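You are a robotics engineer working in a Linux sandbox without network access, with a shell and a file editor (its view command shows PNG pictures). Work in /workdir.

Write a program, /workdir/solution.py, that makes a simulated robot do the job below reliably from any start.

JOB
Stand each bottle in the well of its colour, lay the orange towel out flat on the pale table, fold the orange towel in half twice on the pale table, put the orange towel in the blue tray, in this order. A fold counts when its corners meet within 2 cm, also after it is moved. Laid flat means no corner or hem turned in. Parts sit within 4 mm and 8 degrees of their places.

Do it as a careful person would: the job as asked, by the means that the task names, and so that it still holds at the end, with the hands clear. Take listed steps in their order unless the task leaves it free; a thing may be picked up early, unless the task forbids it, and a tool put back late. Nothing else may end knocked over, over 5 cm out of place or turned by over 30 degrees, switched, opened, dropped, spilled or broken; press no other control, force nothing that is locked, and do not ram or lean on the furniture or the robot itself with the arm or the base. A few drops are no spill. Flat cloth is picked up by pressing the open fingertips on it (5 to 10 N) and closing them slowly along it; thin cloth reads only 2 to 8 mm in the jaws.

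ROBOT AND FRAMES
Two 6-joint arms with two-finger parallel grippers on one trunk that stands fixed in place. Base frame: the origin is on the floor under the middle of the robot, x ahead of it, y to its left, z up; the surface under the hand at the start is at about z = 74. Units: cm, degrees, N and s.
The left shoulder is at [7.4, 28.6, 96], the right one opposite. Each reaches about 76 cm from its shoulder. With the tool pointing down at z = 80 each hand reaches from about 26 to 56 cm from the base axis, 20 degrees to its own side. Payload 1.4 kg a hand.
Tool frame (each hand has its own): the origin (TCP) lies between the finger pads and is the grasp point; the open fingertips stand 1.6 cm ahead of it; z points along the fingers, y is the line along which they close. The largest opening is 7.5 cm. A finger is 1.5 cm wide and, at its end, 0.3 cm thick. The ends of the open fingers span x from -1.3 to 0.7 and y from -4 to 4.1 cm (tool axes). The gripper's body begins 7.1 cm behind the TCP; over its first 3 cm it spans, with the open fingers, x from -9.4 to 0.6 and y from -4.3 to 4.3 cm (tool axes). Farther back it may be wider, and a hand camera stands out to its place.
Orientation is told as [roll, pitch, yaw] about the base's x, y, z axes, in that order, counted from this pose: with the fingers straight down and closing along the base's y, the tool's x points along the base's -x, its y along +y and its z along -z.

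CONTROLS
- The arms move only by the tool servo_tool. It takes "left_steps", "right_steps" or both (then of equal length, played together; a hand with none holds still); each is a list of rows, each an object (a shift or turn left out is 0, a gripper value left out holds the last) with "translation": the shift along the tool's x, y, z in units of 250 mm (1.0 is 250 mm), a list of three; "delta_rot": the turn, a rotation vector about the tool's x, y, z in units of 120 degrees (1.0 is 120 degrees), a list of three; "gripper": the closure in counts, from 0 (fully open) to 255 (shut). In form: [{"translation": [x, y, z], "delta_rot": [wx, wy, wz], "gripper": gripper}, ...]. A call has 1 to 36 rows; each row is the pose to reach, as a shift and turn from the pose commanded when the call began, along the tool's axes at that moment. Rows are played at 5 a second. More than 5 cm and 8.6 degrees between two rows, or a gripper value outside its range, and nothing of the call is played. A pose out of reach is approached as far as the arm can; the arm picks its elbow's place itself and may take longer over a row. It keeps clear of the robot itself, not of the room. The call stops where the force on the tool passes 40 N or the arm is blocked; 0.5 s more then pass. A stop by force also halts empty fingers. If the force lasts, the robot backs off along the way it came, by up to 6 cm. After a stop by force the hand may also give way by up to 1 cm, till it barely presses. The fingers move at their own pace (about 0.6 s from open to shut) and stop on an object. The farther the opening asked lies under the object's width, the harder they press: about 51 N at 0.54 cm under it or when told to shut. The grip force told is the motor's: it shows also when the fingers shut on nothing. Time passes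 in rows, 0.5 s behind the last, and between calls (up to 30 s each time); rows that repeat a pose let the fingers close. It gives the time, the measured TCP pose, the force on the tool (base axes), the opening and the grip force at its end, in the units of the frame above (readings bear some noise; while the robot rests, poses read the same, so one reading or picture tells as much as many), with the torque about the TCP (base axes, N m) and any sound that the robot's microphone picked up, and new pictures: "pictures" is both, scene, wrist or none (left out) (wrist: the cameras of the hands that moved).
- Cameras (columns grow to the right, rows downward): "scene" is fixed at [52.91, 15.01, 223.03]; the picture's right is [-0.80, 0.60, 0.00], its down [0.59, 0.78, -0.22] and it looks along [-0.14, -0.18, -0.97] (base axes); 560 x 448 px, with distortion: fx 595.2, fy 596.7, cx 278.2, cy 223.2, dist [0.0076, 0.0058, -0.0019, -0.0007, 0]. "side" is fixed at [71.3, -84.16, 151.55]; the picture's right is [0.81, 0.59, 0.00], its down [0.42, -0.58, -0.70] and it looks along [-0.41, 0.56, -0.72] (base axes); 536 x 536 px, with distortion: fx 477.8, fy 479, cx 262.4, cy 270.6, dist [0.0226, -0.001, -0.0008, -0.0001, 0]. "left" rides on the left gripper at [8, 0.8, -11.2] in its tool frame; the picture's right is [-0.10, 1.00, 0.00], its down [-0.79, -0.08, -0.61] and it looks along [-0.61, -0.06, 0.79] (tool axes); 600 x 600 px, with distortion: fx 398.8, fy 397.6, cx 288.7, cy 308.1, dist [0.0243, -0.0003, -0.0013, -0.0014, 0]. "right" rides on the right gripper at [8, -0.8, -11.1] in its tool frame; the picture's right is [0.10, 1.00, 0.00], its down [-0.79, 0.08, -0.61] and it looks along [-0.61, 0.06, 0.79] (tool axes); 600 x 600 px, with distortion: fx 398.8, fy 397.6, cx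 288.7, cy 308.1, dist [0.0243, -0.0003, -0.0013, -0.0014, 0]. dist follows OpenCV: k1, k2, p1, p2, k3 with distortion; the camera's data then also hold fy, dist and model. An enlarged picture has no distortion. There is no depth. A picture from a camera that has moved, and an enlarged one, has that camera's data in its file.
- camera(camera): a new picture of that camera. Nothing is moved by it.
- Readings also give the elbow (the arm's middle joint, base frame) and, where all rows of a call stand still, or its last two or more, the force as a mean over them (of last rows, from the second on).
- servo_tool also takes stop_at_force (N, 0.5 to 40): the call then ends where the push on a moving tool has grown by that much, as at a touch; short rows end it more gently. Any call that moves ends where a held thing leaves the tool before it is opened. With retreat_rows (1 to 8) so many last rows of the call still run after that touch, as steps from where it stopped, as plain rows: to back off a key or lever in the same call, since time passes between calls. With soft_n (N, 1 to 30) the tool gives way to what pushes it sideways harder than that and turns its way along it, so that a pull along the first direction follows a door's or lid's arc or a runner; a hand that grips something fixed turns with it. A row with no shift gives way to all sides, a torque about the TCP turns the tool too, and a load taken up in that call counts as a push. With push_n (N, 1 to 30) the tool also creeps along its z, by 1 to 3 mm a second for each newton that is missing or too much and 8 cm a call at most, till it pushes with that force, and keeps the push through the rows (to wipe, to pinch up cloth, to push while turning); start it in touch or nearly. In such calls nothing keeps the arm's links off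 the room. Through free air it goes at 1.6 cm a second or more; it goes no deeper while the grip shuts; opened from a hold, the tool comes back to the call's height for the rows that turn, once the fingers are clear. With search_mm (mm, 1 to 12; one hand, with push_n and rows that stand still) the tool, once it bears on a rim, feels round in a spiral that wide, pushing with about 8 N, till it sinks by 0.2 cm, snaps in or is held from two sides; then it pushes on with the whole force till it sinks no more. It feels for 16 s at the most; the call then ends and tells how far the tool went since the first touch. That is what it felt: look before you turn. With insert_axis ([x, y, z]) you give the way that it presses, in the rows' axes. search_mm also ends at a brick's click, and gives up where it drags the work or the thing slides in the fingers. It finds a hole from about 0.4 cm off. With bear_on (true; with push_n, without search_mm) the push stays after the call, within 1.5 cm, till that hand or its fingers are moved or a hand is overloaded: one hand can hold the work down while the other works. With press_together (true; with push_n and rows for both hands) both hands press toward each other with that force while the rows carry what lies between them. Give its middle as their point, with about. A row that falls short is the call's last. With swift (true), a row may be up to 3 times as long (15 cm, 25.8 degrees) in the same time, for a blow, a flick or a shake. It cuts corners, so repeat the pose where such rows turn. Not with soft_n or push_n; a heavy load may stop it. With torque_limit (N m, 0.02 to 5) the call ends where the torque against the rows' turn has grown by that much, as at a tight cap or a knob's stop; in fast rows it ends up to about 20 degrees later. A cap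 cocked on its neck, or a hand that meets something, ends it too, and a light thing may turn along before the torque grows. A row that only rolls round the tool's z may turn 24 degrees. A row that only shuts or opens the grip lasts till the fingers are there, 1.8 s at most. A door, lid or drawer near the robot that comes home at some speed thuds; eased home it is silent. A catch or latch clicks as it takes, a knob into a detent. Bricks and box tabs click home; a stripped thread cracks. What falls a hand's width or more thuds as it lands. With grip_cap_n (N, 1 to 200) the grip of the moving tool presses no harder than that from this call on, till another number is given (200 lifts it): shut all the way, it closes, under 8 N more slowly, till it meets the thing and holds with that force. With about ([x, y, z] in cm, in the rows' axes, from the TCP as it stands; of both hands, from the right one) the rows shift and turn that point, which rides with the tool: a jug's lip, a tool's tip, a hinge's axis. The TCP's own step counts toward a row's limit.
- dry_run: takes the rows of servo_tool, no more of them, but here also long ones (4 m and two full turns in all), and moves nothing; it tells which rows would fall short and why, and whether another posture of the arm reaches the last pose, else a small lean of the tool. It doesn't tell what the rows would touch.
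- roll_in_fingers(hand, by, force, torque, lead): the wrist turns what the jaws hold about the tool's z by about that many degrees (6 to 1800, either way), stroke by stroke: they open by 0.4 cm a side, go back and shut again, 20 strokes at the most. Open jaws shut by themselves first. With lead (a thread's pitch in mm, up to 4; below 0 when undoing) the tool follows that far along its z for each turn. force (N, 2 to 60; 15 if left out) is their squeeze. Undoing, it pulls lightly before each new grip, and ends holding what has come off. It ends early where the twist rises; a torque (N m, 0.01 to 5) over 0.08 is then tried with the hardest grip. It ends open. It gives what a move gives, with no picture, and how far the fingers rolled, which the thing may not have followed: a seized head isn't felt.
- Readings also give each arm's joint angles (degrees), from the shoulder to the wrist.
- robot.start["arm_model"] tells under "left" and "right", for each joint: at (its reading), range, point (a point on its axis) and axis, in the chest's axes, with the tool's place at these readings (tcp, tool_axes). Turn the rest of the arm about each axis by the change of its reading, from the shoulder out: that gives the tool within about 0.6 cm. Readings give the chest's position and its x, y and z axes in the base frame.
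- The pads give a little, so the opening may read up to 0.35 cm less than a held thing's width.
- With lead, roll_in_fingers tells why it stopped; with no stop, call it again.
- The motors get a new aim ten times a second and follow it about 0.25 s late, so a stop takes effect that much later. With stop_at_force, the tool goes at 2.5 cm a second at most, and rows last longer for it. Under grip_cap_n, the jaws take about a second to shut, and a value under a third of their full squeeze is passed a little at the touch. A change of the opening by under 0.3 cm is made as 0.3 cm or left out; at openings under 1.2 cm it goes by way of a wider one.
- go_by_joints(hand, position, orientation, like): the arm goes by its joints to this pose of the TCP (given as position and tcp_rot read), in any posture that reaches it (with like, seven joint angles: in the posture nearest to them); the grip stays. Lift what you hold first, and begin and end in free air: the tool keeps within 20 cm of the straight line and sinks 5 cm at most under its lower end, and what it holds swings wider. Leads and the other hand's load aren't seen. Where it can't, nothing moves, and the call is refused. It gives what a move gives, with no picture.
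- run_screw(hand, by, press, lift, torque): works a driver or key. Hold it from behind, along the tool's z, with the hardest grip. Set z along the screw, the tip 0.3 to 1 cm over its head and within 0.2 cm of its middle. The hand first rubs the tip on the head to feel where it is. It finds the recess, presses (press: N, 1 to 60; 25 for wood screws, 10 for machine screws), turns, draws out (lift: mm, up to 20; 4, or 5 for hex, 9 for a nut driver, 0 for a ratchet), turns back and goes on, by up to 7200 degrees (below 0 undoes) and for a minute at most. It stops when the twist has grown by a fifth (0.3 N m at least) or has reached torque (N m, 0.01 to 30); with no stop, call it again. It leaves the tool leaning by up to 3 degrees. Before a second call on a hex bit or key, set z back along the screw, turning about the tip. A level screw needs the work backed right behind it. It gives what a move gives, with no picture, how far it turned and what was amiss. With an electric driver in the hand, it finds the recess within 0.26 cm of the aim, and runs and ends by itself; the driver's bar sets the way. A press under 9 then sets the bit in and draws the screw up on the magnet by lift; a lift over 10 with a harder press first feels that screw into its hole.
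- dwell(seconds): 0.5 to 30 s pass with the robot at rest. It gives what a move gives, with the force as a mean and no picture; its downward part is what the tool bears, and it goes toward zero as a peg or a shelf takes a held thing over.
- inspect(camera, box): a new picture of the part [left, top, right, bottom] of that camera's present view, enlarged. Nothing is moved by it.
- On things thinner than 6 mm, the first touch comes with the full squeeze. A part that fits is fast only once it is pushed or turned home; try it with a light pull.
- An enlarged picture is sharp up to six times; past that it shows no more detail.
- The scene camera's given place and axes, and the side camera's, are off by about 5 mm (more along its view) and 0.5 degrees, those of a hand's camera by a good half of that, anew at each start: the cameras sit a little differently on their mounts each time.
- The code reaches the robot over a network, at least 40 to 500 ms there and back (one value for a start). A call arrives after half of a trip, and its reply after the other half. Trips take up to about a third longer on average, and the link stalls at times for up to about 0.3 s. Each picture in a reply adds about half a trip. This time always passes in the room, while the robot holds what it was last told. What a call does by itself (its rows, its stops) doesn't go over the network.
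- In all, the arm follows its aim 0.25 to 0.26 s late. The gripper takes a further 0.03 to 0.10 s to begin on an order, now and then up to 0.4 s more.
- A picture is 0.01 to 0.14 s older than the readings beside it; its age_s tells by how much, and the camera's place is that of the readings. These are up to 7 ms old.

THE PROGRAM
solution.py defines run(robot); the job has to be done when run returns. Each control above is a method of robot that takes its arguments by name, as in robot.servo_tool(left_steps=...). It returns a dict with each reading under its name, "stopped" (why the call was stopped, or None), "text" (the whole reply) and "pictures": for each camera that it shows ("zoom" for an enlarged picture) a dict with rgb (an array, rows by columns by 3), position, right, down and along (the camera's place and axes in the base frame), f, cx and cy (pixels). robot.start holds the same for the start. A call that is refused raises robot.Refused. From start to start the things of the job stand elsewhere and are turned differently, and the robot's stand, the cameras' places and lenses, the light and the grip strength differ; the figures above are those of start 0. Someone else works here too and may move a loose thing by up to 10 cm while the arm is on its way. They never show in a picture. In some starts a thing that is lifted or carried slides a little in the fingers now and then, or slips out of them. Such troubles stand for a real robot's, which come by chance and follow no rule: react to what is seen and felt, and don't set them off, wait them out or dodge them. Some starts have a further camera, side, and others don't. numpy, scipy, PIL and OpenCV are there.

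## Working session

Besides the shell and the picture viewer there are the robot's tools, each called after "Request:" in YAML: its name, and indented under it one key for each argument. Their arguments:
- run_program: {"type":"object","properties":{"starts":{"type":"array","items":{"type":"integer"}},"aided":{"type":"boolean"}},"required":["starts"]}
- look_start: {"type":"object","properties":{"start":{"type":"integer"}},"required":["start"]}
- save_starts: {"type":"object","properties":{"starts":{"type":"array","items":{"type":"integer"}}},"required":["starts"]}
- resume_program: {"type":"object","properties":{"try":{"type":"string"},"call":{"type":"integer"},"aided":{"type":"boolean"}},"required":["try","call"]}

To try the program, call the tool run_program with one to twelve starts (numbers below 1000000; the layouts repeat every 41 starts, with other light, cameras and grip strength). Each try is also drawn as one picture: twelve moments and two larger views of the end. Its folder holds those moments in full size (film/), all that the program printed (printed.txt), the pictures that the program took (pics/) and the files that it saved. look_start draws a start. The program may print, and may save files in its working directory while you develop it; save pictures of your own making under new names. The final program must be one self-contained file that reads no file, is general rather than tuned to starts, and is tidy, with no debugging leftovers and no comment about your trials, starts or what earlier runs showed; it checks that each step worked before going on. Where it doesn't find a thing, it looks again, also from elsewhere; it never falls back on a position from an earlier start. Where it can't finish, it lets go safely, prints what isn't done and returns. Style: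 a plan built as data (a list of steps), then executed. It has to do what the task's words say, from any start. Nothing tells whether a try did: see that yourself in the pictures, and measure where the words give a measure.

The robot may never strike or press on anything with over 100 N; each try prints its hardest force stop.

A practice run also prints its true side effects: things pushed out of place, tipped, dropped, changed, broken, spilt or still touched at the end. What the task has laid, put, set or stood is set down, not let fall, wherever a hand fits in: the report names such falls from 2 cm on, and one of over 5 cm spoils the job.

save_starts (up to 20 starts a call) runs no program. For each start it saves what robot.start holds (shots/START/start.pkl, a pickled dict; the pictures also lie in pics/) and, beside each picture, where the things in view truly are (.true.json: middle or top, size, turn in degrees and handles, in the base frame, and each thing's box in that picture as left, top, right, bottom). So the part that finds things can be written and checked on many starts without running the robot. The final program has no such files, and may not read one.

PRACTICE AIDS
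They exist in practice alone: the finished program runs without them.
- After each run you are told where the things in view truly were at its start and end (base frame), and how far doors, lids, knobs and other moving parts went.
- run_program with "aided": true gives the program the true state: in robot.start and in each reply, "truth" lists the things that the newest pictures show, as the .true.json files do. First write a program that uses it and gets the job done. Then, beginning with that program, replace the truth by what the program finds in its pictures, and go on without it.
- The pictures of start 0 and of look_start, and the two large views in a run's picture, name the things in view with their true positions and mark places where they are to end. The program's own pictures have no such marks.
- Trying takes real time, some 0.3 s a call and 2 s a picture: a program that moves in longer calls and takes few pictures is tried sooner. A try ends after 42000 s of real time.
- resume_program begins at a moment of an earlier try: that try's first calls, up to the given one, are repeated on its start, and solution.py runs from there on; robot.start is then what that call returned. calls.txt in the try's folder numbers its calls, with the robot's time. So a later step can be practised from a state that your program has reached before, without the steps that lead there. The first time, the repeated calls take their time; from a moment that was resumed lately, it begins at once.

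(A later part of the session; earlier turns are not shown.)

Request:
run_program:
  starts: [7,10,14,19]
  aided: true

```text
start 7: the program ran to its end; ended at 242 s after 130 calls; force stops 0; side effects: none; picture: runs/038_start7/film.png
truly, at the start (base frame, cm): white bottle holder middle [42.7, 35.1, 76.3], turned -106.0 degrees; green treatment bottle middle [45.7, 15.0, 78.9], turned -13.0 degrees; blue treatment bottle middle [23.2, 35.1, 75.4], turned -89.0 degrees; yellow treatment bottle middle [23.2, 19.1, 75.4], turned 93.0 degrees; purple treatment bottle middle [34.3, 10.3, 78.9], turned -41.0 degrees; red treatment bottle middle [32.0, 28.0, 78.9], turned -87.0 degrees; orange towel middle [42.6, -12.8, 76.1], its own corners [[52.1, -14.5, 74.3], [46.8, -3.7, 74.3], [40.5, 0.1, 76.6], [30.2, -21.7, 74.5]], 30% lying open; pale table top [55.0, -29.2, 74.0], turned 90.0 degrees; towel tray top [38.4, -48.6, 74.4], turned -89.0 degrees; small project board middle [37.8, 23.1, 74.4], turned -87.0 degrees; blue tray middle [38.4, -48.6, 75.7], turned -89.0 degrees
truly, at the end (base frame, cm): white bottle holder middle [42.7, 35.1, 76.3], turned -106.0 degrees; green treatment bottle middle [45.7, 15.0, 78.9], turned -13.0 degrees; blue treatment bottle middle [23.2, 35.1, 75.4], turned -89.0 degrees; yellow treatment bottle middle [23.2, 19.1, 75.4], turned 93.0 degrees; purple treatment bottle middle [34.3, 10.3, 78.9], turned -41.0 degrees; red treatment bottle middle [32.0, 28.0, 78.9], turned -87.0 degrees; orange towel middle [43.6, -12.1, 74.4], its own corners [[26.3, -26.8, 74.3], [25.0, 1.2, 74.3], [66.6, 2.8, 74.3], [65.4, -26.9, 74.3]], 95% lying open; pale table top [55.0, -29.2, 74.0], turned 90.0 degrees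; towel tray top [38.4, -48.6, 74.4], turned -89.0 degrees; blue tray middle [38.4, -48.6, 75.7], turned -89.0 degrees; small project board middle [37.8, 23.1, 74.4], turned -87.0 degrees
[('make room for the towel', True), ('lay the towel out flat', False), ('fold the towel in half', False), ('turn the halved towel', False), ('fold the towel in half again', False), ('put the towel in the tray', False), ('put the tray back', True)] Counter({'lay the towel out flat': 5})

start 10: the program ran to its end; ended at 234 s after 131 calls; force stops 0; side effects: none; picture: runs/038_start10/film.png
truly, at the start (base frame, cm): white bottle holder middle [45.3, 24.2, 76.3], turned -90.0 degrees; green treatment bottle middle [37.9, 16.4, 78.9], turned -61.0 degrees; blue treatment bottle middle [33.8, 26.9, 78.9], turned -10.0 degrees; yellow treatment bottle middle [26.3, 10.6, 75.5], turned 97.0 degrees; purple treatment bottle middle [26.3, 31.7, 75.4], turned -89.0 degrees; red treatment bottle middle [39.5, 25.5, 78.9], turned -164.0 degrees; orange towel middle [37.0, -18.4, 76.3], its own corners [[46.6, -17.7, 74.3], [39.5, -7.4, 74.3], [29.9, -6.1, 77.4], [27.7, -29.0, 74.5]], 30% lying open; pale table top [55.0, -29.2, 74.0], turned 90.0 degrees; towel tray top [43.9, -53.8, 74.4], turned -79.0 degrees; small project board middle [40.3, 24.2, 74.4], turned -90.0 degrees; blue tray middle [43.9, -53.8, 75.7], turned -79.0 degrees
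truly, at the end (base frame, cm): white bottle holder middle [45.3, 24.2, 76.3], turned -90.0 degrees; green treatment bottle middle [37.9, 16.4, 78.9], turned -61.0 degrees; blue treatment bottle middle [33.8, 26.9, 78.9], turned -10.0 degrees; yellow treatment bottle middle [26.3, 10.6, 75.5], turned 97.0 degrees; purple treatment bottle middle [26.3, 31.7, 75.4], turned -89.0 degrees; red treatment bottle middle [39.5, 25.5, 78.9], turned -164.0 degrees; orange towel middle [42.9, -10.1, 74.4], its own corners [[28.1, -27.2, 74.3], [27.4, 1.9, 74.3], [62.9, 7.3, 74.4], [66.8, -22.1, 74.3]], 90% lying open; pale table top [55.0, -29.2, 74.0], turned 90.0 degrees; towel tray top [43.9, -53.8, 74.4], turned -79.0 degrees; blue tray middle [43.9, -53.8, 75.7], turned -79.0 degrees; small project board middle [40.3, 24.2, 74.4], turned -90.0 degrees
[('make room for the towel', True), ('lay the towel out flat', False), ('fold the towel in half', False), ('turn the halved towel', False), ('fold the towel in half again', False), ('put the towel in the tray', False), ('put the tray back', True)] Counter({'lay the towel out flat': 5})

start 14: the program ran to its end; ended at 160 s after 106 calls; force stops 0; side effects: none; picture: runs/038_start14/film.png
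truly, at the start (base frame, cm): white bottle holder middle [42.6, 20.4, 76.3], turned -87.0 degrees; green treatment bottle middle [32.3, 14.6, 78.9], turned -87.0 degrees; blue treatment bottle middle [31.6, 30.2, 78.9], turned -87.0 degrees; yellow treatment bottle middle [29.8, 9.0, 78.9], turned 96.0 degrees; purple treatment bottle middle [29.1, 19.8, 78.9], turned 142.0 degrees; red treatment bottle middle [31.8, 25.0, 78.9], turned -87.0 degrees; orange towel middle [45.4, -13.8, 76.1], its own corners [[54.4, -14.0, 74.3], [48.2, -3.2, 74.3], [39.8, -0.7, 77.1], [34.8, -24.2, 74.4]], 29% lying open; pale table top [55.0, -29.2, 74.0], turned 90.0 degrees; towel tray top [36.6, -40.0, 74.4], turned -95.0 degrees; small project board middle [37.6, 20.1, 74.4], turned -87.0 degrees; blue tray middle [36.6, -40.0, 75.7], turned -95.0 degrees
truly, at the end (base frame, cm): white bottle holder middle [42.6, 20.4, 76.3], turned -87.0 degrees; green treatment bottle middle [32.3, 14.6, 78.9], turned -87.0 degrees; blue treatment bottle middle [31.6, 30.2, 78.9], turned -87.0 degrees; yellow treatment bottle middle [29.8, 9.0, 78.9], turned 96.0 degrees; purple treatment bottle middle [29.1, 19.8, 78.9], turned 142.0 degrees; red treatment bottle middle [31.8, 25.0, 78.9], turned -87.0 degrees; orange towel middle [48.3, -10.4, 74.5], its own corners [[57.0, -25.5, 74.9], [61.4, 3.2, 74.8], [32.7, 6.1, 74.3], [29.7, -23.0, 74.3]], 79% lying open; pale table top [55.0, -29.2, 74.0], turned 90.0 degrees; towel tray top [36.8, -41.2, 74.4], turned -95.0 degrees; blue tray middle [36.8, -41.2, 75.7], turned -95.0 degrees; small project board middle [37.6, 20.1, 74.4], turned -87.0 degrees
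lay the towel out flat: stopped in row 3 (right hand): the held thing left the tool; the commanded pose is now the measured one
lay the towel out flat: the towel's corners are out of reach
lay the towel out flat: the towel's corners are out of reach
[('make room for the towel', True), ('lay the towel out flat', False), ('fold the towel in half', False), ('turn the halved towel', False), ('fold the towel in half again', False), ('put the towel in the tray', False), ('put the tray back', True)] Counter({'lay the towel out flat': 5, 'make room for the towel': 1, 'put the tray back': 1})

start 19: the program ran to its end; ended at 202 s after 123 calls; force stops 0; side effects: none; picture: runs/038_start19/film.png
truly, at the start (base frame, cm): white bottle holder middle [39.9, 35.4, 76.3], turned 110.0 degrees; green treatment bottle middle [32.4, 27.6, 78.9], turned -84.0 degrees; blue treatment bottle middle [28.0, 43.0, 78.9], turned -161.0 degrees; yellow treatment bottle middle [33.0, 22.4, 78.9], turned -84.0 degrees; purple treatment bottle middle [31.9, 32.7, 78.9], turned -84.0 degrees; red treatment bottle middle [31.3, 37.9, 78.9], turned -84.0 degrees; orange towel middle [39.2, -9.4, 76.1], its own corners [[48.6, -11.6, 74.3], [43.7, -1.0, 74.3], [37.3, 3.9, 76.0], [25.1, -16.6, 74.5]], 31% lying open; pale table top [55.0, -19.2, 74.0], turned 90.0 degrees; towel tray top [43.2, -41.8, 74.4], turned -107.0 degrees; small project board middle [37.3, 33.3, 74.4], turned -84.0 degrees; blue tray middle [43.2, -41.8, 75.7], turned -107.0 degrees
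truly, at the end (base frame, cm): white bottle holder middle [39.9, 35.4, 76.3], turned 110.0 degrees; green treatment bottle middle [32.4, 27.6, 78.9], turned -84.0 degrees; blue treatment bottle middle [28.0, 43.0, 78.9], turned -161.0 degrees; yellow treatment bottle middle [33.0, 22.4, 78.9], turned -84.0 degrees; purple treatment bottle middle [31.9, 32.7, 78.9], turned -84.0 degrees; red treatment bottle middle [31.3, 37.9, 78.9], turned -84.0 degrees; orange towel middle [45.5, -4.3, 74.4], its own corners [[61.2, -18.6, 74.3], [60.8, 10.9, 74.3], [23.6, 9.8, 74.3], [23.5, -18.9, 75.0]], 93% lying open; pale table top [55.0, -19.2, 74.0], turned 90.0 degrees; towel tray top [43.2, -41.8, 74.4], turned -107.0 degrees; blue tray middle [43.2, -41.8, 75.7], turned -107.0 degrees; small project board middle [37.3, 33.3, 74.4], turned -84.0 degrees; folded teal t-shirt middle [37.9, -81.9, 76.9], turned -89.0 degrees; folded teal t-shirt middle [39.6, -81.4, 74.9], turned -91.0 degrees
lay the towel out flat: the right hand holds no cloth
[('make room for the towel', True), ('lay the towel out flat', False), ('fold the towel in half', False), ('turn the halved towel', False), ('fold the towel in half again', False), ('put the towel in the tray', False), ('put the tray back', True)] Counter({'lay the towel out flat': 5})
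```

```bash
cd /workdir; cat > dev/k.sh <<'E'
#!/bin/bash
# k.sh RUNNO: steps and towel states
for d in /workdir/runs/$1*; do echo "== $(basename $d)"; grep -A1 -E 'TOWEL' $d/log.txt | grep TRUE > /tmp/_t; grep -E 'STEP|TROUBLE|TOWEL|tray moved' -n $d/log.txt > /tmp/_a; grep -n -A1 TOWEL $d/log.txt | grep TRUE | sed -E 's/^([0-9]+)-.* top/\1:        top/' >> /tmp/_a; sort -n /tmp/_a | cut -d: -f2- | sed -E 's/np.float64//g; s/ +/ /g; s/\[ /[/g' | awk '/^ top/{printf "%s",$0;next}{printf "\n%s",$0}' | cut -c1-230; echo; grep -A8 Traceback $d/printed.txt; done
E
chmod +x dev/k.sh; dev/k.sh 038
```

```text
== 038_start10

[26 28s] TOWEL area 365.61 at [36.28 -17.31] 17.92 sides [22.61 15.31 18.96 13.26] ragged 5.39 flaws [2.2, 11.4, 5.4, 44.4, 16.2, 12.0, 3.4, 14.2, 8.9, 4.6, 12.9] top 81.5 open 0.3 gaps03,12,01,23 [22.02 9.69 12.51 23.01]
[26 28s] STEP lay the towel out flat 1
[47 75s] TOWEL area 1103.64 at [43.63 -9.68] -2.96 sides [29.4 37.7 29.32 35.84] ragged 0.82 flaws [0.5, 0.9, 0.8, 0.2] top 77.2 open 0.82 gaps03,12,01,23 [31.57 27.96 29.5 28.53]
[47 75s] STEP lay the towel out flat 2
[68 114s] TOWEL area 1232.99 at [45.2 -12.06] 1.24 sides [28.75 41.66 29.35 41.53] ragged 0.99 flaws [2.6, 0.1, 0.1, 1.4] top 76.2 open 0.92 gaps03,12,01,23 [38.7 38.22 29.1 29.7 ]
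[68 114s] STEP lay the towel out flat 3
[89 154s] TOWEL area 1202.58 at [44.63 -10.54] 2.3 sides [29.36 41.56 29.39 39.61] ragged 0.58 flaws [4.0, 0.1, 0.1, 0.4] top 76.2 open 0.9 gaps03,12,01,23 [38.46 35.9 29.14 29.72]
[89 154s] STEP lay the towel out flat 4
[110 193s] TOWEL area 1218.82 at [44.79 -9.58] 4.89 sides [29.24 42.19 29.35 38.23] ragged 1.45 flaws [2.1, 0.1, 0.2, 4.4] top 77.0 open 0.91 gaps03,12,01,23 [39.27 36.11 27.8 29.73]
[110 193s] STEP lay the towel out flat 5
[131 233s] TOWEL area 1211.1 at [44.37 -9.34] 6.88 sides [28.52 42.27 29.16 40.23] ragged 1.0 flaws [1.7, 0.2, 0.1, 0.3] top 77.0 open 0.9 gaps03,12,01,23 [39.03 35.91 29.11 29.66]

== 038_start14

[27 34s] TOWEL area 367.92 at [43.36 -15.07] 10.43 sides [22.87 15.66 17.89 11.37] ragged 4.65 flaws [11.6, 8.3, 17.4, 6.4, 16.4, 78.8, 58.1, 350.3, 37.6, 6.8] top 81.1 open 0.29 gaps03,12,01,23 [22.1 8.76 12.45 24.03]
[27 34s] STEP make room for the towel 1
[37 48s] TOWEL area 367.91 at [43.43 -15.01] 10.46 sides [23.04 15.79 17.73 11.32] ragged 4.71 flaws [12.9, 19.3, 6.7, 13.4, 73.3, 50.4, 354.7, 64.9, 5.6, 11.8] top 81.1 open 0.29 gaps03,12,01,23 [22.1 8.76 12.45 24.03]
[37 48s] tray moved [-0.03 6.2 0. ]
[37 48s] STEP lay the towel out flat 1
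[43 62s] TROUBLE stopped in row 3 (right hand): the held thing left the tool; the commanded pose is now the measured one
[51 71s] TOWEL area 370.63 at [43.08 -15.25] 8.55 sides [21.51 15.08 18.92 11.46] ragged 4.83 flaws [16.6, 22.5, 10.3, 84.9, 54.6, 351.1, 48.2, 1.6, 34.7, 8.9, 9.1] top 81.1 open 0.29 gaps03,12,01,23 [22.14 7.75 12.45 22.06]
[51 71s] STEP lay the towel out flat 2
[71 106s] TOWEL area 802.4 at [48.61 -17.64] -4.22 sides [20.15 31.9 27.64 32.09] ragged 5.69 flaws [0.2, 0.2, 1.4, 1.7, 23.5] top 78.4 open 0.61 gaps03,12,01,23 [25.96 26.37 19.96 28.55]
[71 106s] STEP lay the towel out flat 3
[91 142s] TOWEL area 1067.36 at [46.18 -12.16] -8.77 sides [29.92 35.01 29.77 35.99] ragged 1.16 flaws [0.3, 0.8, 0.2, 0.2] top 76.2 open 0.79 gaps03,12,01,23 [27.41 28.85 29.04 29.25]
[91 142s] STEP lay the towel out flat 4
[91 142s] TROUBLE the towel's corners are out of reach
[94 144s] TOWEL area 1067.62 at [46.11 -12.08] -8.79 sides [29.7 35.2 29.76 35.99] ragged 1.07 flaws [0.2, 1.1, 0.3, 0.2] top 76.2 open 0.79 gaps03,12,01,23 [27.41 28.85 29.04 29.25]
[94 144s] STEP lay the towel out flat 5
[94 144s] TROUBLE the towel's corners are out of reach
[97 146s] TOWEL area 1067.21 at [46.23 -12.09] -8.75 sides [29.81 35.2 29.58 35.99] ragged 1.13 flaws [0.4, 1.2, 0.3, 0.2] top 76.2 open 0.79 gaps03,12,01,23 [27.41 28.85 29.04 29.25]
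[97 146s] STEP put the tray back 1
[106 160s] TOWEL area 1067.52 at [46.12 -12.09] -8.86 sides [29.74 35.18 29.75 35.97] ragged 1.07 flaws [0.3, 1.0, 0.5, 0.3] top 76.2 open 0.79 gaps03,12,01,23 [27.41 28.85 29.04 29.25]
[106 160s] tray moved [-0.13 -5.01 0. ]

== 038_start19

[27 33s] TOWEL area 391.21 at [38.54 -7.79] -13.13 sides [20.92 17.42 19.74 13.78] ragged 7.02 flaws [0.3, 4.0, 6.1, 6.3, 94.8, 3.2, 31.1, 2.0, 15.0] top 81.4 open 0.31 gaps03,12,01,23 [24.03 8.06 11.68 23.86]
[27 33s] STEP lay the towel out flat 1
[33 48s] TROUBLE the right hand holds no cloth
[42 60s] TOWEL area 408.74 at [38.46 -8.6 ] -4.36 sides [22.53 15.3 20.61 15.09] ragged 6.92 flaws [2.9, 5.4, 7.1, 9.3, 94.8, 2.9, 19.7, 6.6, 13.2, 63.6, 58.7] top 81.5 open 0.32 gaps03,12,01,23 [23.72 8.14 11.68 22.65]
[42 60s] STEP lay the towel out flat 2
[62 96s] TOWEL area 824.63 at [49.07 -8.08] 12.25 sides [20.37 29.71 22.29 33.74] ragged 7.67 flaws [7.3, 0.3, 8.4, 12.2, 11.5] top 80.9 open 0.62 gaps03,12,01,23 [21.66 17.65 20.49 20.4 ]
[62 96s] STEP lay the towel out flat 3
[81 129s] TOWEL area 1073.33 at [44.47 1.88] -0.89 sides [27.82 36.11 29.26 34.68] ragged 2.94 flaws [0.6, 0.1, 15.3, 8.0, 1.3] top 77.4 open 0.81 gaps03,12,01,23 [28.64 33.55 19.22 27.8 ]
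[81 129s] STEP lay the towel out flat 4
[102 166s] TOWEL area 1236.96 at [46.32 -4.02] -0.4 sides [28.51 41.36 29.64 41.49] ragged 0.74 flaws [0.1, 0.3, 0.1, 3.0] top 75.5 open 0.91 gaps03,12,01,23 [37.8 38.2 29.43 28.41]
[102 166s] STEP lay the towel out flat 5
[123 202s] TOWEL area 1234.81 at [45.32 -3.46] 1.47 sides [28.76 41.31 29.82 40.8 ] ragged 0.66 flaws [0.5, 0.5, 0.0, 3.9] top 75.1 open 0.93 gaps03,12,01,23 [37.7 37.22 29.5 28.7 ]

== 038_start7

[26 30s] TOWEL area 371.22 at [41.87 -12.06] -8.28 sides [21.48 16.25 20.41 12.66] ragged 6.95 flaws [0.5, 3.5, 48.0, 64.1, 4.9, 14.1, 46.4, 6.4, 16.9, 67.8] top 81.1 open 0.3 gaps03,12,01,23 [23.05 7.36 12.03 24.11]
[26 30s] STEP lay the towel out flat 1
[46 77s] TOWEL area 1158.89 at [45.97 -10.51] -3.95 sides [29.51 41.57 25.97 40.84] ragged 2.26 flaws [0.5, 0.4, 12.9, 60.5, 0.9] top 77.7 open 0.86 gaps03,12,01,23 [38. 39.56 29.11 25.58]
[46 77s] STEP lay the towel out flat 2
[67 118s] TOWEL area 1245.57 at [45.71 -12.03] 1.0 sides [29.51 41.8 29.05 41.77] ragged 0.59 flaws [0.2, 0.2, 0.1, 0.5] top 76.2 open 0.93 gaps03,12,01,23 [38.32 39.92 29.38 29.4 ]
[67 118s] STEP lay the towel out flat 3
[88 159s] TOWEL area 1245.28 at [45.59 -12.54] -0.01 sides [29.55 41.61 29.07 42.45] ragged 0.52 flaws [0.6, 0.3, 0.2, 1.4] top 76.1 open 0.93 gaps03,12,01,23 [38.2 41.01 29.39 29.5 ]
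[88 159s] STEP lay the towel out flat 4
[109 200s] TOWEL area 1249.15 at [45.65 -11.97] 1.16 sides [29.53 41.6 29.08 42.71] ragged 0.73 flaws [0.7, 0.2, 0.1, 1.5] top 76.7 open 0.93 gaps03,12,01,23 [39.13 42.64 29.42 29.5 ]
[109 200s] STEP lay the towel out flat 5
[130 241s] TOWEL area 1262.52 at [45.61 -12.48] -0.83 sides [29.4 41.78 29.14 42.72] ragged 1.36 flaws [0.2, 0.3, 0.1, 2.7] top 76.3 open 0.95 gaps03,12,01,23 [39.1 41.63 28.03 29.72]
```

```bash
cd /workdir && python3 dev/s.py 038_start7,038_start10 8 230 26 89; cp viz/a.jpg viz/b.jpg; python3 dev/s.py 038_start14,038_start19 8 230 27 102
```

```text
42
32
```

View /workdir/viz/b.jpg

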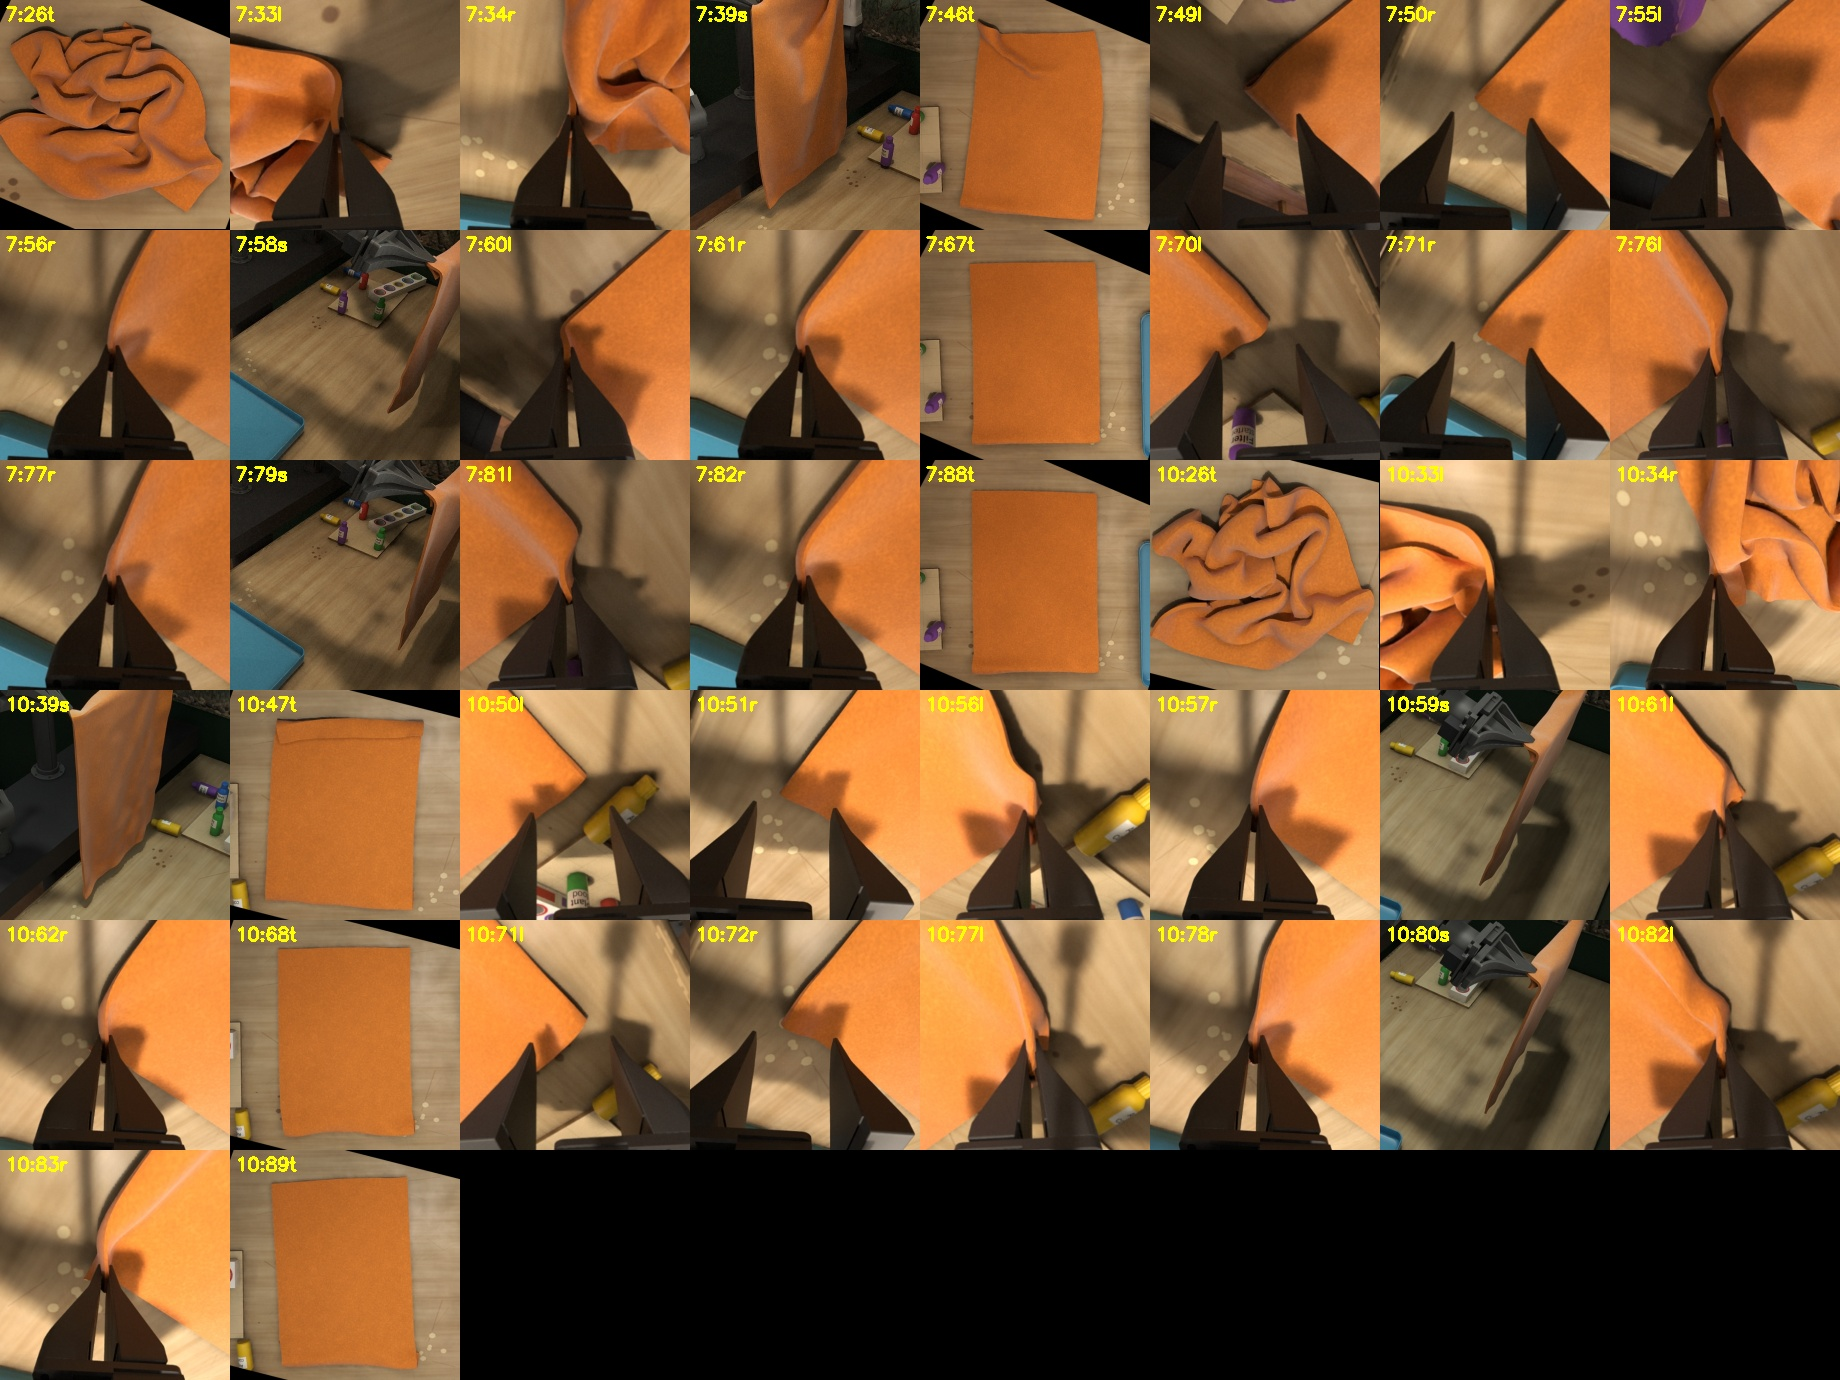

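View /workdir/viz/a.jpg

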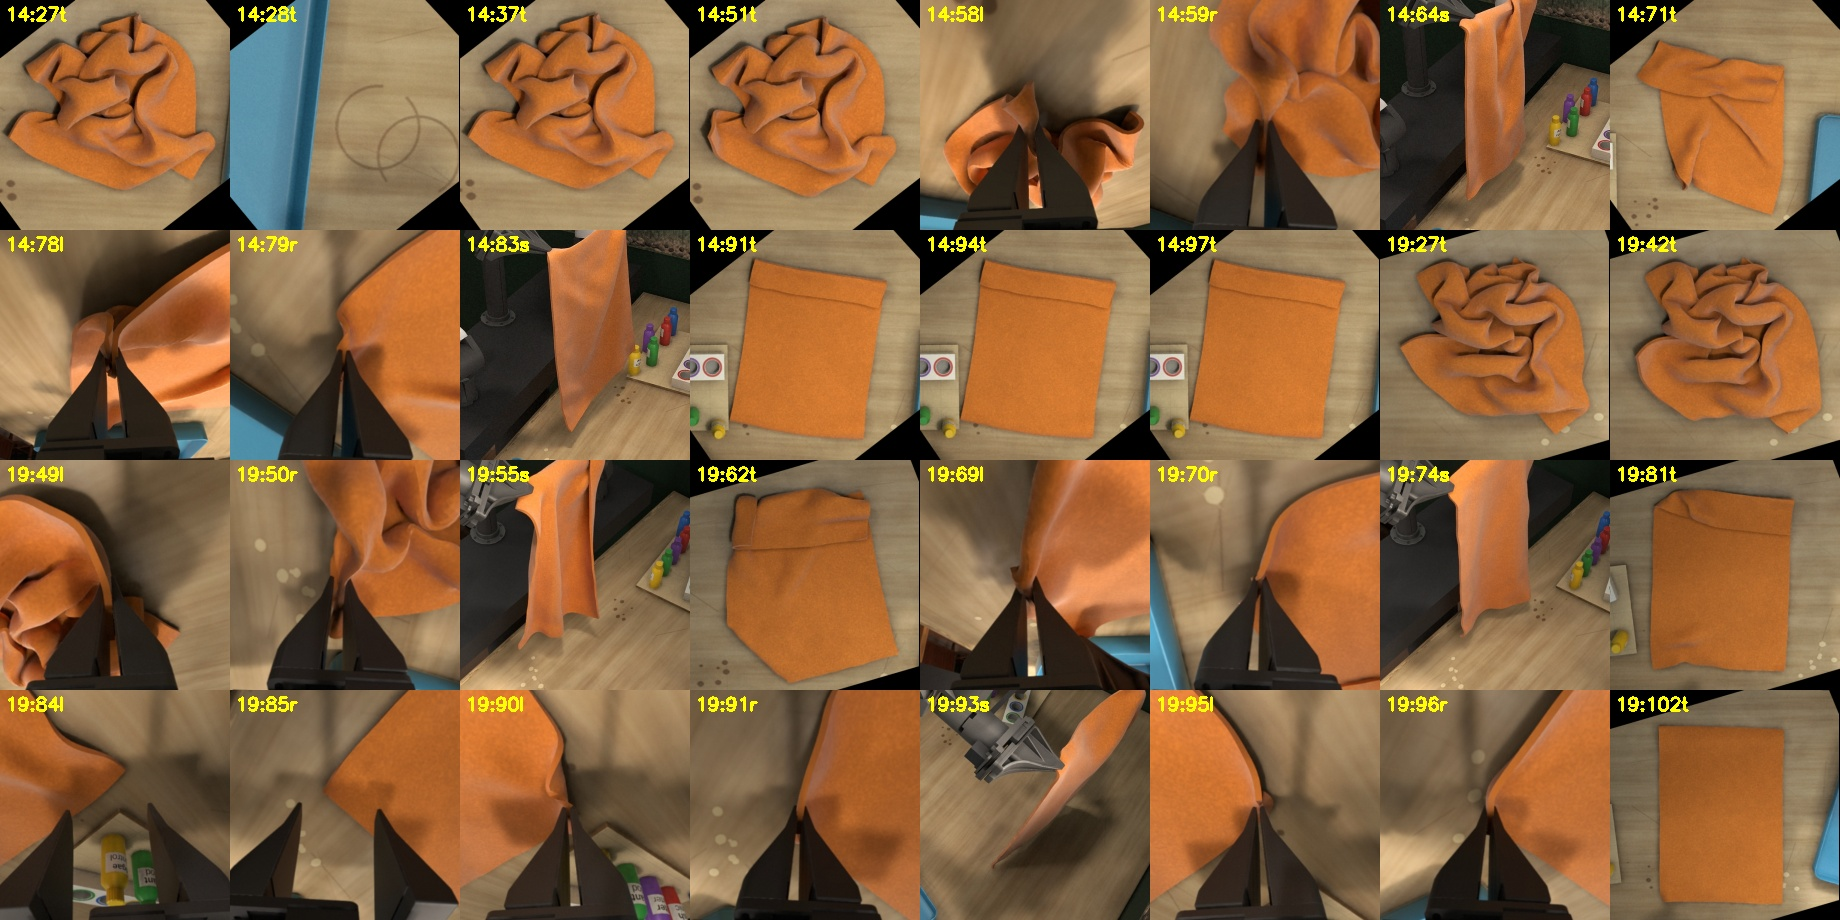

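```bash
cd /workdir; for s in 7 10 14; do echo == $s; dev/l.sh 038_start$s 'w [01]' | awk -F'[[ ]' -v a=$([ $s = 14 ] && echo 71 || echo 26) '$2>=a && $2<=a+21' | grep -v carry | cut -c1-200; done;  dev/l.sh 038_start7 'w [01]' | awk -F'[[ ]' '$2>=50 && $2<=67' | cut -c1-200; grep carry runs/038_start7/log.txt | head -17
```

```text
== 7
[26 30s] TOWEL area 371.22 at [ 41.87 -12.06] -8.28 sides [21.48 16.25 20.41 12.66] ragged 6.95 flaws [0.5, 3.5, 48.0, 64.1, 4.9, 14.1, 46.4, 6.4, 16.9, 67.8]
[26 30s] TRUE [ 52.1 -14.5 74.3 46.8 -3.7 74.3 40.5 0.1 76.6 30.2 -21.7 74.5] top 81.1 open 0.3 gaps03,12,01,23 [23.05 7.36 12.03 24.11]
[26 30s] STEP lay the towel out flat 1
[26 30s] shake out [(([41.19, -0.08, 74. ]), 6), (([ 31.2 , -21.96, 74. ]), 1)] 0.23
[30 47s] mv l tip [40.26 -4.14 74.18] err [ 0.27 0.37 -1.05] 1.19 F [-1.2 4.3 7. ] w 0.28 {'push_n': 6} 
[31 50s] mv r tip [ 35.27 -20.96 74.35] err [-0.43 0.01 -0.84] 1.19 F [-2.9 -0.7 7.8] w 0.22 {'push_n': 6} 
[32 51s] mv l tip [40.01 -4.5 77.05] err [-0.25 -0.34 -0.65] 0.56 F [ 1.8 -2.4 -0.7] w 0.28 
[32 51s] mv r tip [ 35.59 -20.81 77.61] err [ 0.28 0.15 -0.24] 0.55 F [-0.7 -0.2 -1.6] w 0.22 
[34 51s] TRUE [ 52.1 -14.5 74.3 46.8 -3.7 74.3 37.7 -3.1 79.2 34.6 -20.6 78.1] top 81.1 open 0.28 gaps03,12,01,23 [18.53 9.12 12.03 17.77]
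[35 57s] mv l tip [ 34.88 -3.99 113.98] err [-0.11 0.06 -0.01] 0.76 F [ 0.5 -1.5 0.2] w 0.25 
[35 57s] mv r tip [ 35.29 -21.13 113.78] err [ 0.29 -0.17 -0.21] 0.64 F [ 0.8 -0.2 1. ] w 0.2 
[36 60s] mv l tip [ 34.9 -0.09 114.69] err [ 0.13 -5.44 0.6 ] 8.66 F [-0.9 -0.4 -1. ] w 0.25 {'stop_at_force': 7} stopped in row 2 (left hand): the force on the tool changed by as much as wa
[36 60s] mv r tip [ 34.75 -25.22 114. ] err [-0.3 4.91 0.02] 12.55 F [-0.9 0.1 -2. ] w 0.2 {'stop_at_force': 7} stopped in row 2 (left hand): the force on the tool changed by as much as was 
[36 60s] span 25.14
[37 63s] mv l tip [ 25.89 -0.13 120.64] err [-0.1 -0.2 -0.35] 0.61 F [-0.1 -1.3 0.6] w 0.25 
[37 63s] mv r tip [ 26.04 -24.99 120.71] err [ 0.03 0.1 -0.29] 1.13 F [ 0.8 -0.3 -1.4] w 0.2 
[39 63s] TRUE [ 25.5 -24.6 77.1 24.3 4.3 81.4 23.5 2.4 121.6 24.4 -24.7 121.2] top 121.9 open 0.1 gaps03,12,01,23 [ 1.1 2.06 28.92 27.11]
[40 69s] mv l tip [59.33 0.16 78.83] err [ 0.32 0.13 -0.23] 1.66 F [-4.8 1.2 0.8] w 0.25 
[40 69s] mv r tip [ 59.34 -25.5 79.34] err [ 0.34 -0.45 0.33] 1.37 F [-1.5 3.7 0.8] w 0.2 
[46 77s] TOWEL area 1158.89 at [ 45.97 -10.51] -3.95 sides [29.51 41.57 25.97 40.84] ragged 2.26 flaws [0.5, 0.4, 12.9, 60.5, 0.9]
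[46 77s] TRUE [ 27. -24.1 74.3 27.6 5. 74.3 67. 1.5 76.8 65. -24. 74.3] top 77.7 open 0.86 gaps03,12,01,23 [38. 39.56 29.11 25.58]
[46 77s] STEP lay the towel out flat 2
[46 77s] take edge 0.88 {'left': ((-132.0), ([-0.14, -0.15, -0.98])), 'right': ((-60.0), ([ 0., 0., -1.]))}
== 10
[26 28s] TOWEL area 365.61 at [ 36.28 -17.31] 17.92 sides [22.61 15.31 18.96 13.26] ragged 5.39 flaws [2.2, 11.4, 5.4, 44.4, 16.2, 12.0, 3.4, 14.2, 8.9, 4.6, 12.9]
[26 28s] TRUE [ 46.6 -17.7 74.3 39.5 -7.4 74.3 29.9 -6.1 77.4 27.7 -29. 74.5] top 81.5 open 0.3 gaps03,12,01,23 [22.02 9.69 12.51 23.01]
[26 28s] STEP lay the towel out flat 1
[26 28s] shake out [(([29.2 , -5.43, 74. ]), 5), (([ 28.09, -28.4 , 74. ]), 2)] 0.0
[30 44s] mv l tip [29.57 -9.45 74.46] err [-0.37 0.5 -0.75] 1.4 F [-0.6 3.7 7.7] w 0.29 {'push_n': 6} 
[31 48s] mv r tip [ 31.5 -26.99 74.57] err [-0.92 -0.05 -0.61] 1.95 F [-4.1 -2. 7.6] w 0.61 {'push_n': 6} 
[32 49s] mv l tip [ 29.91 -10. 77.3 ] err [ 0.32 -0.52 -0.65] 0.41 F [ 0. 0.2 -1.6] w 0.29 
[32 49s] mv r tip [ 32.42 -27.07 77.76] err [ 0.85 -0.08 -0.31] 0.43 F [ 1.9 -0.1 -1.5] w 0.23 
[34 49s] TRUE [ 46.6 -17.7 74.3 39.5 -7.4 74.3 31. -9.8 80.2 32. -27.5 78.1] top 81.5 open 0.26 gaps03,12,01,23 [17.58 8.83 12.51 17.73]
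[35 52s] mv l tip [ 34.54 -3.39 113.64] err [-0.46 -0.04 -0.35] 0.88 F [-1. -0.9 -1.3] w 0.26 
[35 52s] mv r tip [ 34.85 -20.36 113.85] err [-0.15 0.28 -0.15] 0.29 F [-0.6 -0.4 -2.4] w 0.2 
[36 56s] mv l tip [ 34.43 0.9 114.33] err [-0.64 -5.09 0.34] 1.53 F [-2.2 0.6 -4. ] w 0.26 {'stop_at_force': 7} stopped in row 2 (left hand): the force on the tool changed by as much as was 
[36 56s] mv r tip [ 34.58 -24.5 114.17] err [-0.37 5.16 0.18] 11.78 F [ 0.4 1. -0.6] w 0.17 {'stop_at_force': 7} stopped in row 2 (left hand): the force on the tool changed by as much as was
[36 56s] span 25.4
[37 58s] mv l tip [ 26.25 0.8 120.86] err [ 0.25 0.11 -0.14] 0.37 F [ 1.1 -0.6 1.6] w 0.26 
[37 58s] mv r tip [ 26.3 -24.71 120.78] err [ 0.3 0. -0.22] 0.96 F [ 0. 2.3 -0.4] w 0.17 
[39 58s] TRUE [ 26.4 -24.4 77.2 23.7 4.4 78.8 25.5 3.2 122.9 25.3 -25. 121.4] top 122.9 open 0.08 gaps03,12,01,23 [ 1.25 2.16 28.93 28.2 ]
[40 64s] mv l tip [59.06 0.3 79.37] err [ 0.06 -0.35 0.37] 1.62 F [-1.8 -1.3 0.9] w 0.26 
[40 64s] mv r tip [ 59.51 -25.55 79.41] err [ 0.49 -0.87 0.41] 1.32 F [0.4 3. 0.9] w 0.17 
[47 75s] TOWEL area 1103.64 at [43.63 -9.68] -2.96 sides [29.4 37.7 29.32 35.84] ragged 0.82 flaws [0.5, 0.9, 0.8, 0.2]
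[47 75s] TRUE [ 27.7 -24. 74.3 30.1 5.4 74.3 57.9 2.4 75.1 59.2 -26.1 77.2] top 77.2 open 0.82 gaps03,12,01,23 [31.57 27.96 29.5 28.53]
[47 75s] STEP lay the towel out flat 2
[47 75s] take edge 0.76 {'left': ((50.0), ([ 0.07, 0.08, -0.99])), 'right': ((-58.0), ([ 0., 0., -1.]))}
== 14
[71 106s] TOWEL area 802.4 at [ 48.61 -17.64] -4.22 sides [20.15 31.9 27.64 32.09] ragged 5.69 flaws [0.2, 0.2, 1.4, 1.7, 23.5]
[71 106s] TRUE [ 31.2 -26.7 74.3 35.9 -7.3 75.4 60. 3.4 74.3 57.1 -25. 74.8] top 78.4 open 0.61 gaps03,12,01,23 [25.96 26.37 19.96 28.55]
[71 106s] STEP lay the towel out flat 3
[71 106s] shake out [(([35.38, -8.86, 74. ]), 24), (([ 29.84, -27.83, 74. ]), 0)] 1.28
[75 115s] mv l tip [ 38.99 -10.1 75.36] err [-0.89 -0.42 0.03] 1.12 F [-6.3 3.8 8.1] w 0.81 {'push_n': 6} 
[76 118s] mv r tip [ 33.05 -25.37 74.13] err [-0.69 0.13 -1.15] 1.49 F [-3. -2.1 7.1] w 0.42 {'push_n': 6} 
[77 119s] mv l tip [ 39.39 -10.15 78.34] err [ 0.35 -0.03 -0.57] 0.52 F [ 0.6 0.1 -2.1] w 0.78 
[77 119s] mv r tip [ 33.49 -25.34 77.43] err [ 0.44 0.04 -0.2 ] 0.49 F [-1.2 0. -1.7] w 0.25 
[79 119s] TRUE [ 34.8 -23.8 77.4 39.8 -8.4 78.8 59.9 3.4 74.3 57. -25. 74.8] top 79.5 open 0.6 gaps03,12,01,23 [22.23 23.31 16.19 28.55]
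[80 123s] mv l tip [ 35.5 -6.43 113.83] err [-0.04 0.26 -0.16] 0.61 F [ 1. -0.1 -1.3] w 0.75 
[80 123s] mv r tip [ 33.83 -22.75 113.54] err [-0.55 0.24 -0.42] 0.8 F [ 0.2 1.2 -2.5] w 0.25 
[81 126s] mv l tip [ 35.55 -4.22 114.44] err [-0.32 -7.26 0.36] 11.69 F [-1.5 0.1 -2.7] w 0.75 {'stop_at_force': 7} stopped in row 2 (left hand): the force on the tool changed by as much as 
[81 126s] mv r tip [ 33.36 -25.52 113.77] err [-0.64 7. -0.27] 15.57 F [ 0.3 0.8 -0.7] w 0.25 {'stop_at_force': 7} stopped in row 2 (left hand): the force on the tool changed by as much as w
[81 126s] span 21.43
[82 128s] mv l tip [ 26.54 -3.58 120.66] err [-0.19 -0.07 -0.32] 0.93 F [-0.1 -0.8 -1.5] w 0.74 
[82 128s] mv r tip [ 25.27 -24.94 120.59] err [ 0.05 -0.03 -0.38] 0.83 F [ 0.6 1.9 -1.4] w 0.25 
[83 128s] TRUE [ 25.9 -23.1 120.5 25.9 -2.7 120.9 30.7 6.5 83.7 28.6 -22.3 79.1] top 121.9 open 0.09 gaps03,12,01,23 [ 2.82 10.38 20.4 28.88]
[84 133s] mv l tip [60. -5.33 79.07] err [0.33 0.53 0.05] 1.38 F [-5.4 2. -0.4] w 0.74 
[84 133s] mv r tip [ 58.48 -27.6 79.29] err [ 0.32 -0.45 0.31] 1.52 F [0. 3.6 1.1] w 0.25 
[91 142s] TOWEL area 1067.36 at [ 46.18 -12.16] -8.77 sides [29.92 35.01 29.77 35.99] ragged 1.16 flaws [0.3, 0.8, 0.2, 0.2]
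[91 142s] TRUE [ 57. -25.5 74.9 61.4 3.2 74.8 32.7 6.1 74.3 29.7 -23. 74.3] top 76.2 open 0.79 gaps03,12,01,23 [27.41 28.85 29.04 29.25]
[91 142s] STEP lay the towel out flat 4
[91 142s] take edge inf {'left': ((38.0), ([-0.46, -0.36, -0.81])), 'right': ((-62.0), ([ 0., 0., -1.]))}
[91 142s] TROUBLE the towel's corners are out of reach
[52 89s] mv l tip [29.33 2.61 74.25] err [-0.56 0.63 -0.38] 1.67 F [-2.6 1.8 6. ] w 0.7 {'push_n': 6} 
[53 92s] mv r tip [ 26.89 -21.44 74.55] err [-0.71 0.29 -0.02] 1.84 F [-2.1 -1.5 7.4] w 0.43 {'push_n': 6} 
[54 94s] mv l tip [29.76 2.12 77.25] err [ 0.4 -0.44 -0.51] 0.19 F [ 0.6 -0.3 -1.2] w 0.46 
[54 94s] mv r tip [ 27.67 -21.56 77.87] err [ 0.72 -0.09 -0.19] 0.61 F [-0.2 1. -1.4] w 0.42 
[56 94s] TRUE [ 27.3 -23.5 75.9 29.2 3.3 78.3 66.7 2. 76.6 64.3 -24.7 74.3] top 79.2 open 0.84 gaps03,12,01,23 [37.02 37.52 26.87 26.81]
[57 101s] mv l tip [ 68.9 0.31 119.97] err [-0.11 -0.09 -0.01] 1.04 F [ 1. -0.7 0.7] w 0.42 
[57 101s] mv r tip [ 68.95 -25.38 119.27] err [-0.06 0.05 -0.69] 1.84 F [-3. 0. -2.1] w 0.38 
[58 101s] TRUE [ 69.7 -26.5 118.1 67. 1.4 120.2 65.4 3.4 82. 68.9 -24.8 81.4] top 120.9 open 0.1 gaps03,12,01,23 [ 1.88 2.56 28.03 28.42]
[59 109s] mv l tip [27.57 0.09 76.22] err [ 0.06 -0.29 0.19] 1.37 F [ 0.7 -0.7 0.7] w 0.38 
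[59 109s] mv r tip [ 27.72 -25.33 75.91] err [ 0.19 0.1 -0.1 ] 1.37 F [1. 0.8 0.7] w 0.37 
[61 109s] TRUE [ 27.7 -27.2 74.2 27. 1.1 77.1 65.7 3.7 74.3 66.2 -25.7 74.3] top 77.9 open 0.92 gaps03,12,01,23 [38.53 38.79 28.31 29.4 ]
[67 118s] TOWEL area 1245.57 at [ 45.71 -12.03] 1.0 sides [29.51 41.8 29.05 41.77] ragged 0.59 flaws [0.2, 0.2, 0.1, 0.5]
[67 118s] TRUE [ 27.9 -27. 74.3 25.8 2.3 74.3 65.7 3.7 74.3 66.2 -25.7 74.3] top 76.2 open 0.93 gaps03,12,01,23 [38.32 39.92 29.38 29.4 ]
[67 118s] STEP lay the towel out flat 3
[67 118s] take edge 0.1 {'left': ((55.0), ([ 0., 0., -1.])), 'right': ((-53.0), ([ 0., 0., -1.]))}
[34 51s]   carry [('l', array([39.76, -4.57, 94.  ]), array([-15.,  -0.,  15.])), ('r', array([ 35.74, -21.  ,  94.  ]), array([ 15., -15.,  15.]))] 1.28
[34 51s]   carry [('l', array([ 35.  ,  -4.05, 114.  ]), array([-30., -30., -15.])), ('r', array([ 35.  , -20.95, 114.  ]), array([ 15., -45.,  15.]))] 1.05
[35 57s]   carry [('l', array([ 35. ,   5.5, 114. ]), array([-30., -30.,   0.])), ('r', array([ 35. , -30.5, 114. ]), array([  0., -45.,   0.]))] 0.72
[36 60s]   carry [('l', array([ 26.  ,   0.07, 121.  ]), array([-30., -45., -15.])), ('r', array([ 26.  , -25.07, 121.  ]), array([  0., -60.,  15.]))] 1.29
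[39 63s]   carry [('l', array([ 28.  ,   0.07, 116.  ]), array([-30., -30.,   0.])), ('r', array([ 28.  , -25.07, 116.  ]), array([ 15., -45.,   0.]))] 0.86
[39 63s]   carry [('l', array([ 37.  ,   0.07, 108.  ]), array([-15., -30.,   0.])), ('r', array([ 37.  , -25.07, 108.  ]), array([ 15., -30.,   0.]))] 0.46
[39 63s]   carry [('l', array([49.  ,  0.07, 96.  ]), array([  0., -30.,   0.])), ('r', array([ 49.  , -25.07,  96.  ]), array([ 15., -15.,   0.]))] 0.42
[39 63s]   carry [('l', array([59.  ,  0.07, 85.  ]), array([  0., -30., -15.])), ('r', array([ 59.  , -25.07,  85.  ]), array([ 15., -15.,   0.]))] 0.46
[39 63s]   carry [('l', array([59.  ,  0.07, 79.  ]), array([  0., -30.,   0.])), ('r', array([ 59.  , -25.07,  79.  ]), array([ 15., -15.,   0.]))] 0.3
[56 94s]   carry [('l', array([31.73,  2.91, 83.  ]), array([0., 0., 0.])), ('r', array([ 29.05, -22.81,  83.  ]), array([0., 0., 0.]))] 0.05
[56 94s]   carry [('l', array([ 38.69,   2.19, 102.  ]), array([-15., -15.,   0.])), ('r', array([ 36.02, -23.53, 102.  ]), array([  0., -15.,   0.]))] 0.44
[56 94s]   carry [('l', array([ 53.  ,   0.43, 121.  ]), array([-15., -60., -15.])), ('r', array([ 53.  , -25.43, 121.  ]), array([  0., -60.,   0.]))] 1.34
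[56 94s]   carry [('l', array([ 69.  ,   0.43, 120.  ]), array([ -0., -90., -15.])), ('r', array([ 69.  , -25.43, 120.  ]), array([  0., -75.,   0.]))] 2.34
[58 101s]   carry [('l', array([ 65.  ,   0.43, 112.  ]), array([  0., -75., -15.])), ('r', array([ 65.  , -25.43, 112.  ]), array([  0., -60.,   0.]))] 1.43
[58 101s]   carry [('l', array([ 54.  ,   0.43, 101.  ]), array([-15., -30.,  -0.])), ('r', array([ 54.  , -25.43, 101.  ]), array([  0., -30.,  -0.]))] 0.9
[58 101s]   carry [('l', array([43.  ,  0.43, 90.  ]), array([-15.,   0.,  -0.])), ('r', array([ 43.  , -25.43,  90.  ]), array([0., 0., 0.]))] 0.33
[58 101s]   carry [('l', array([34.  ,  0.43, 81.  ]), array([0., 0., 0.])), ('r', array([ 34.  , -25.43,  81.  ]), array([0., 0., 0.]))] 0.23
```

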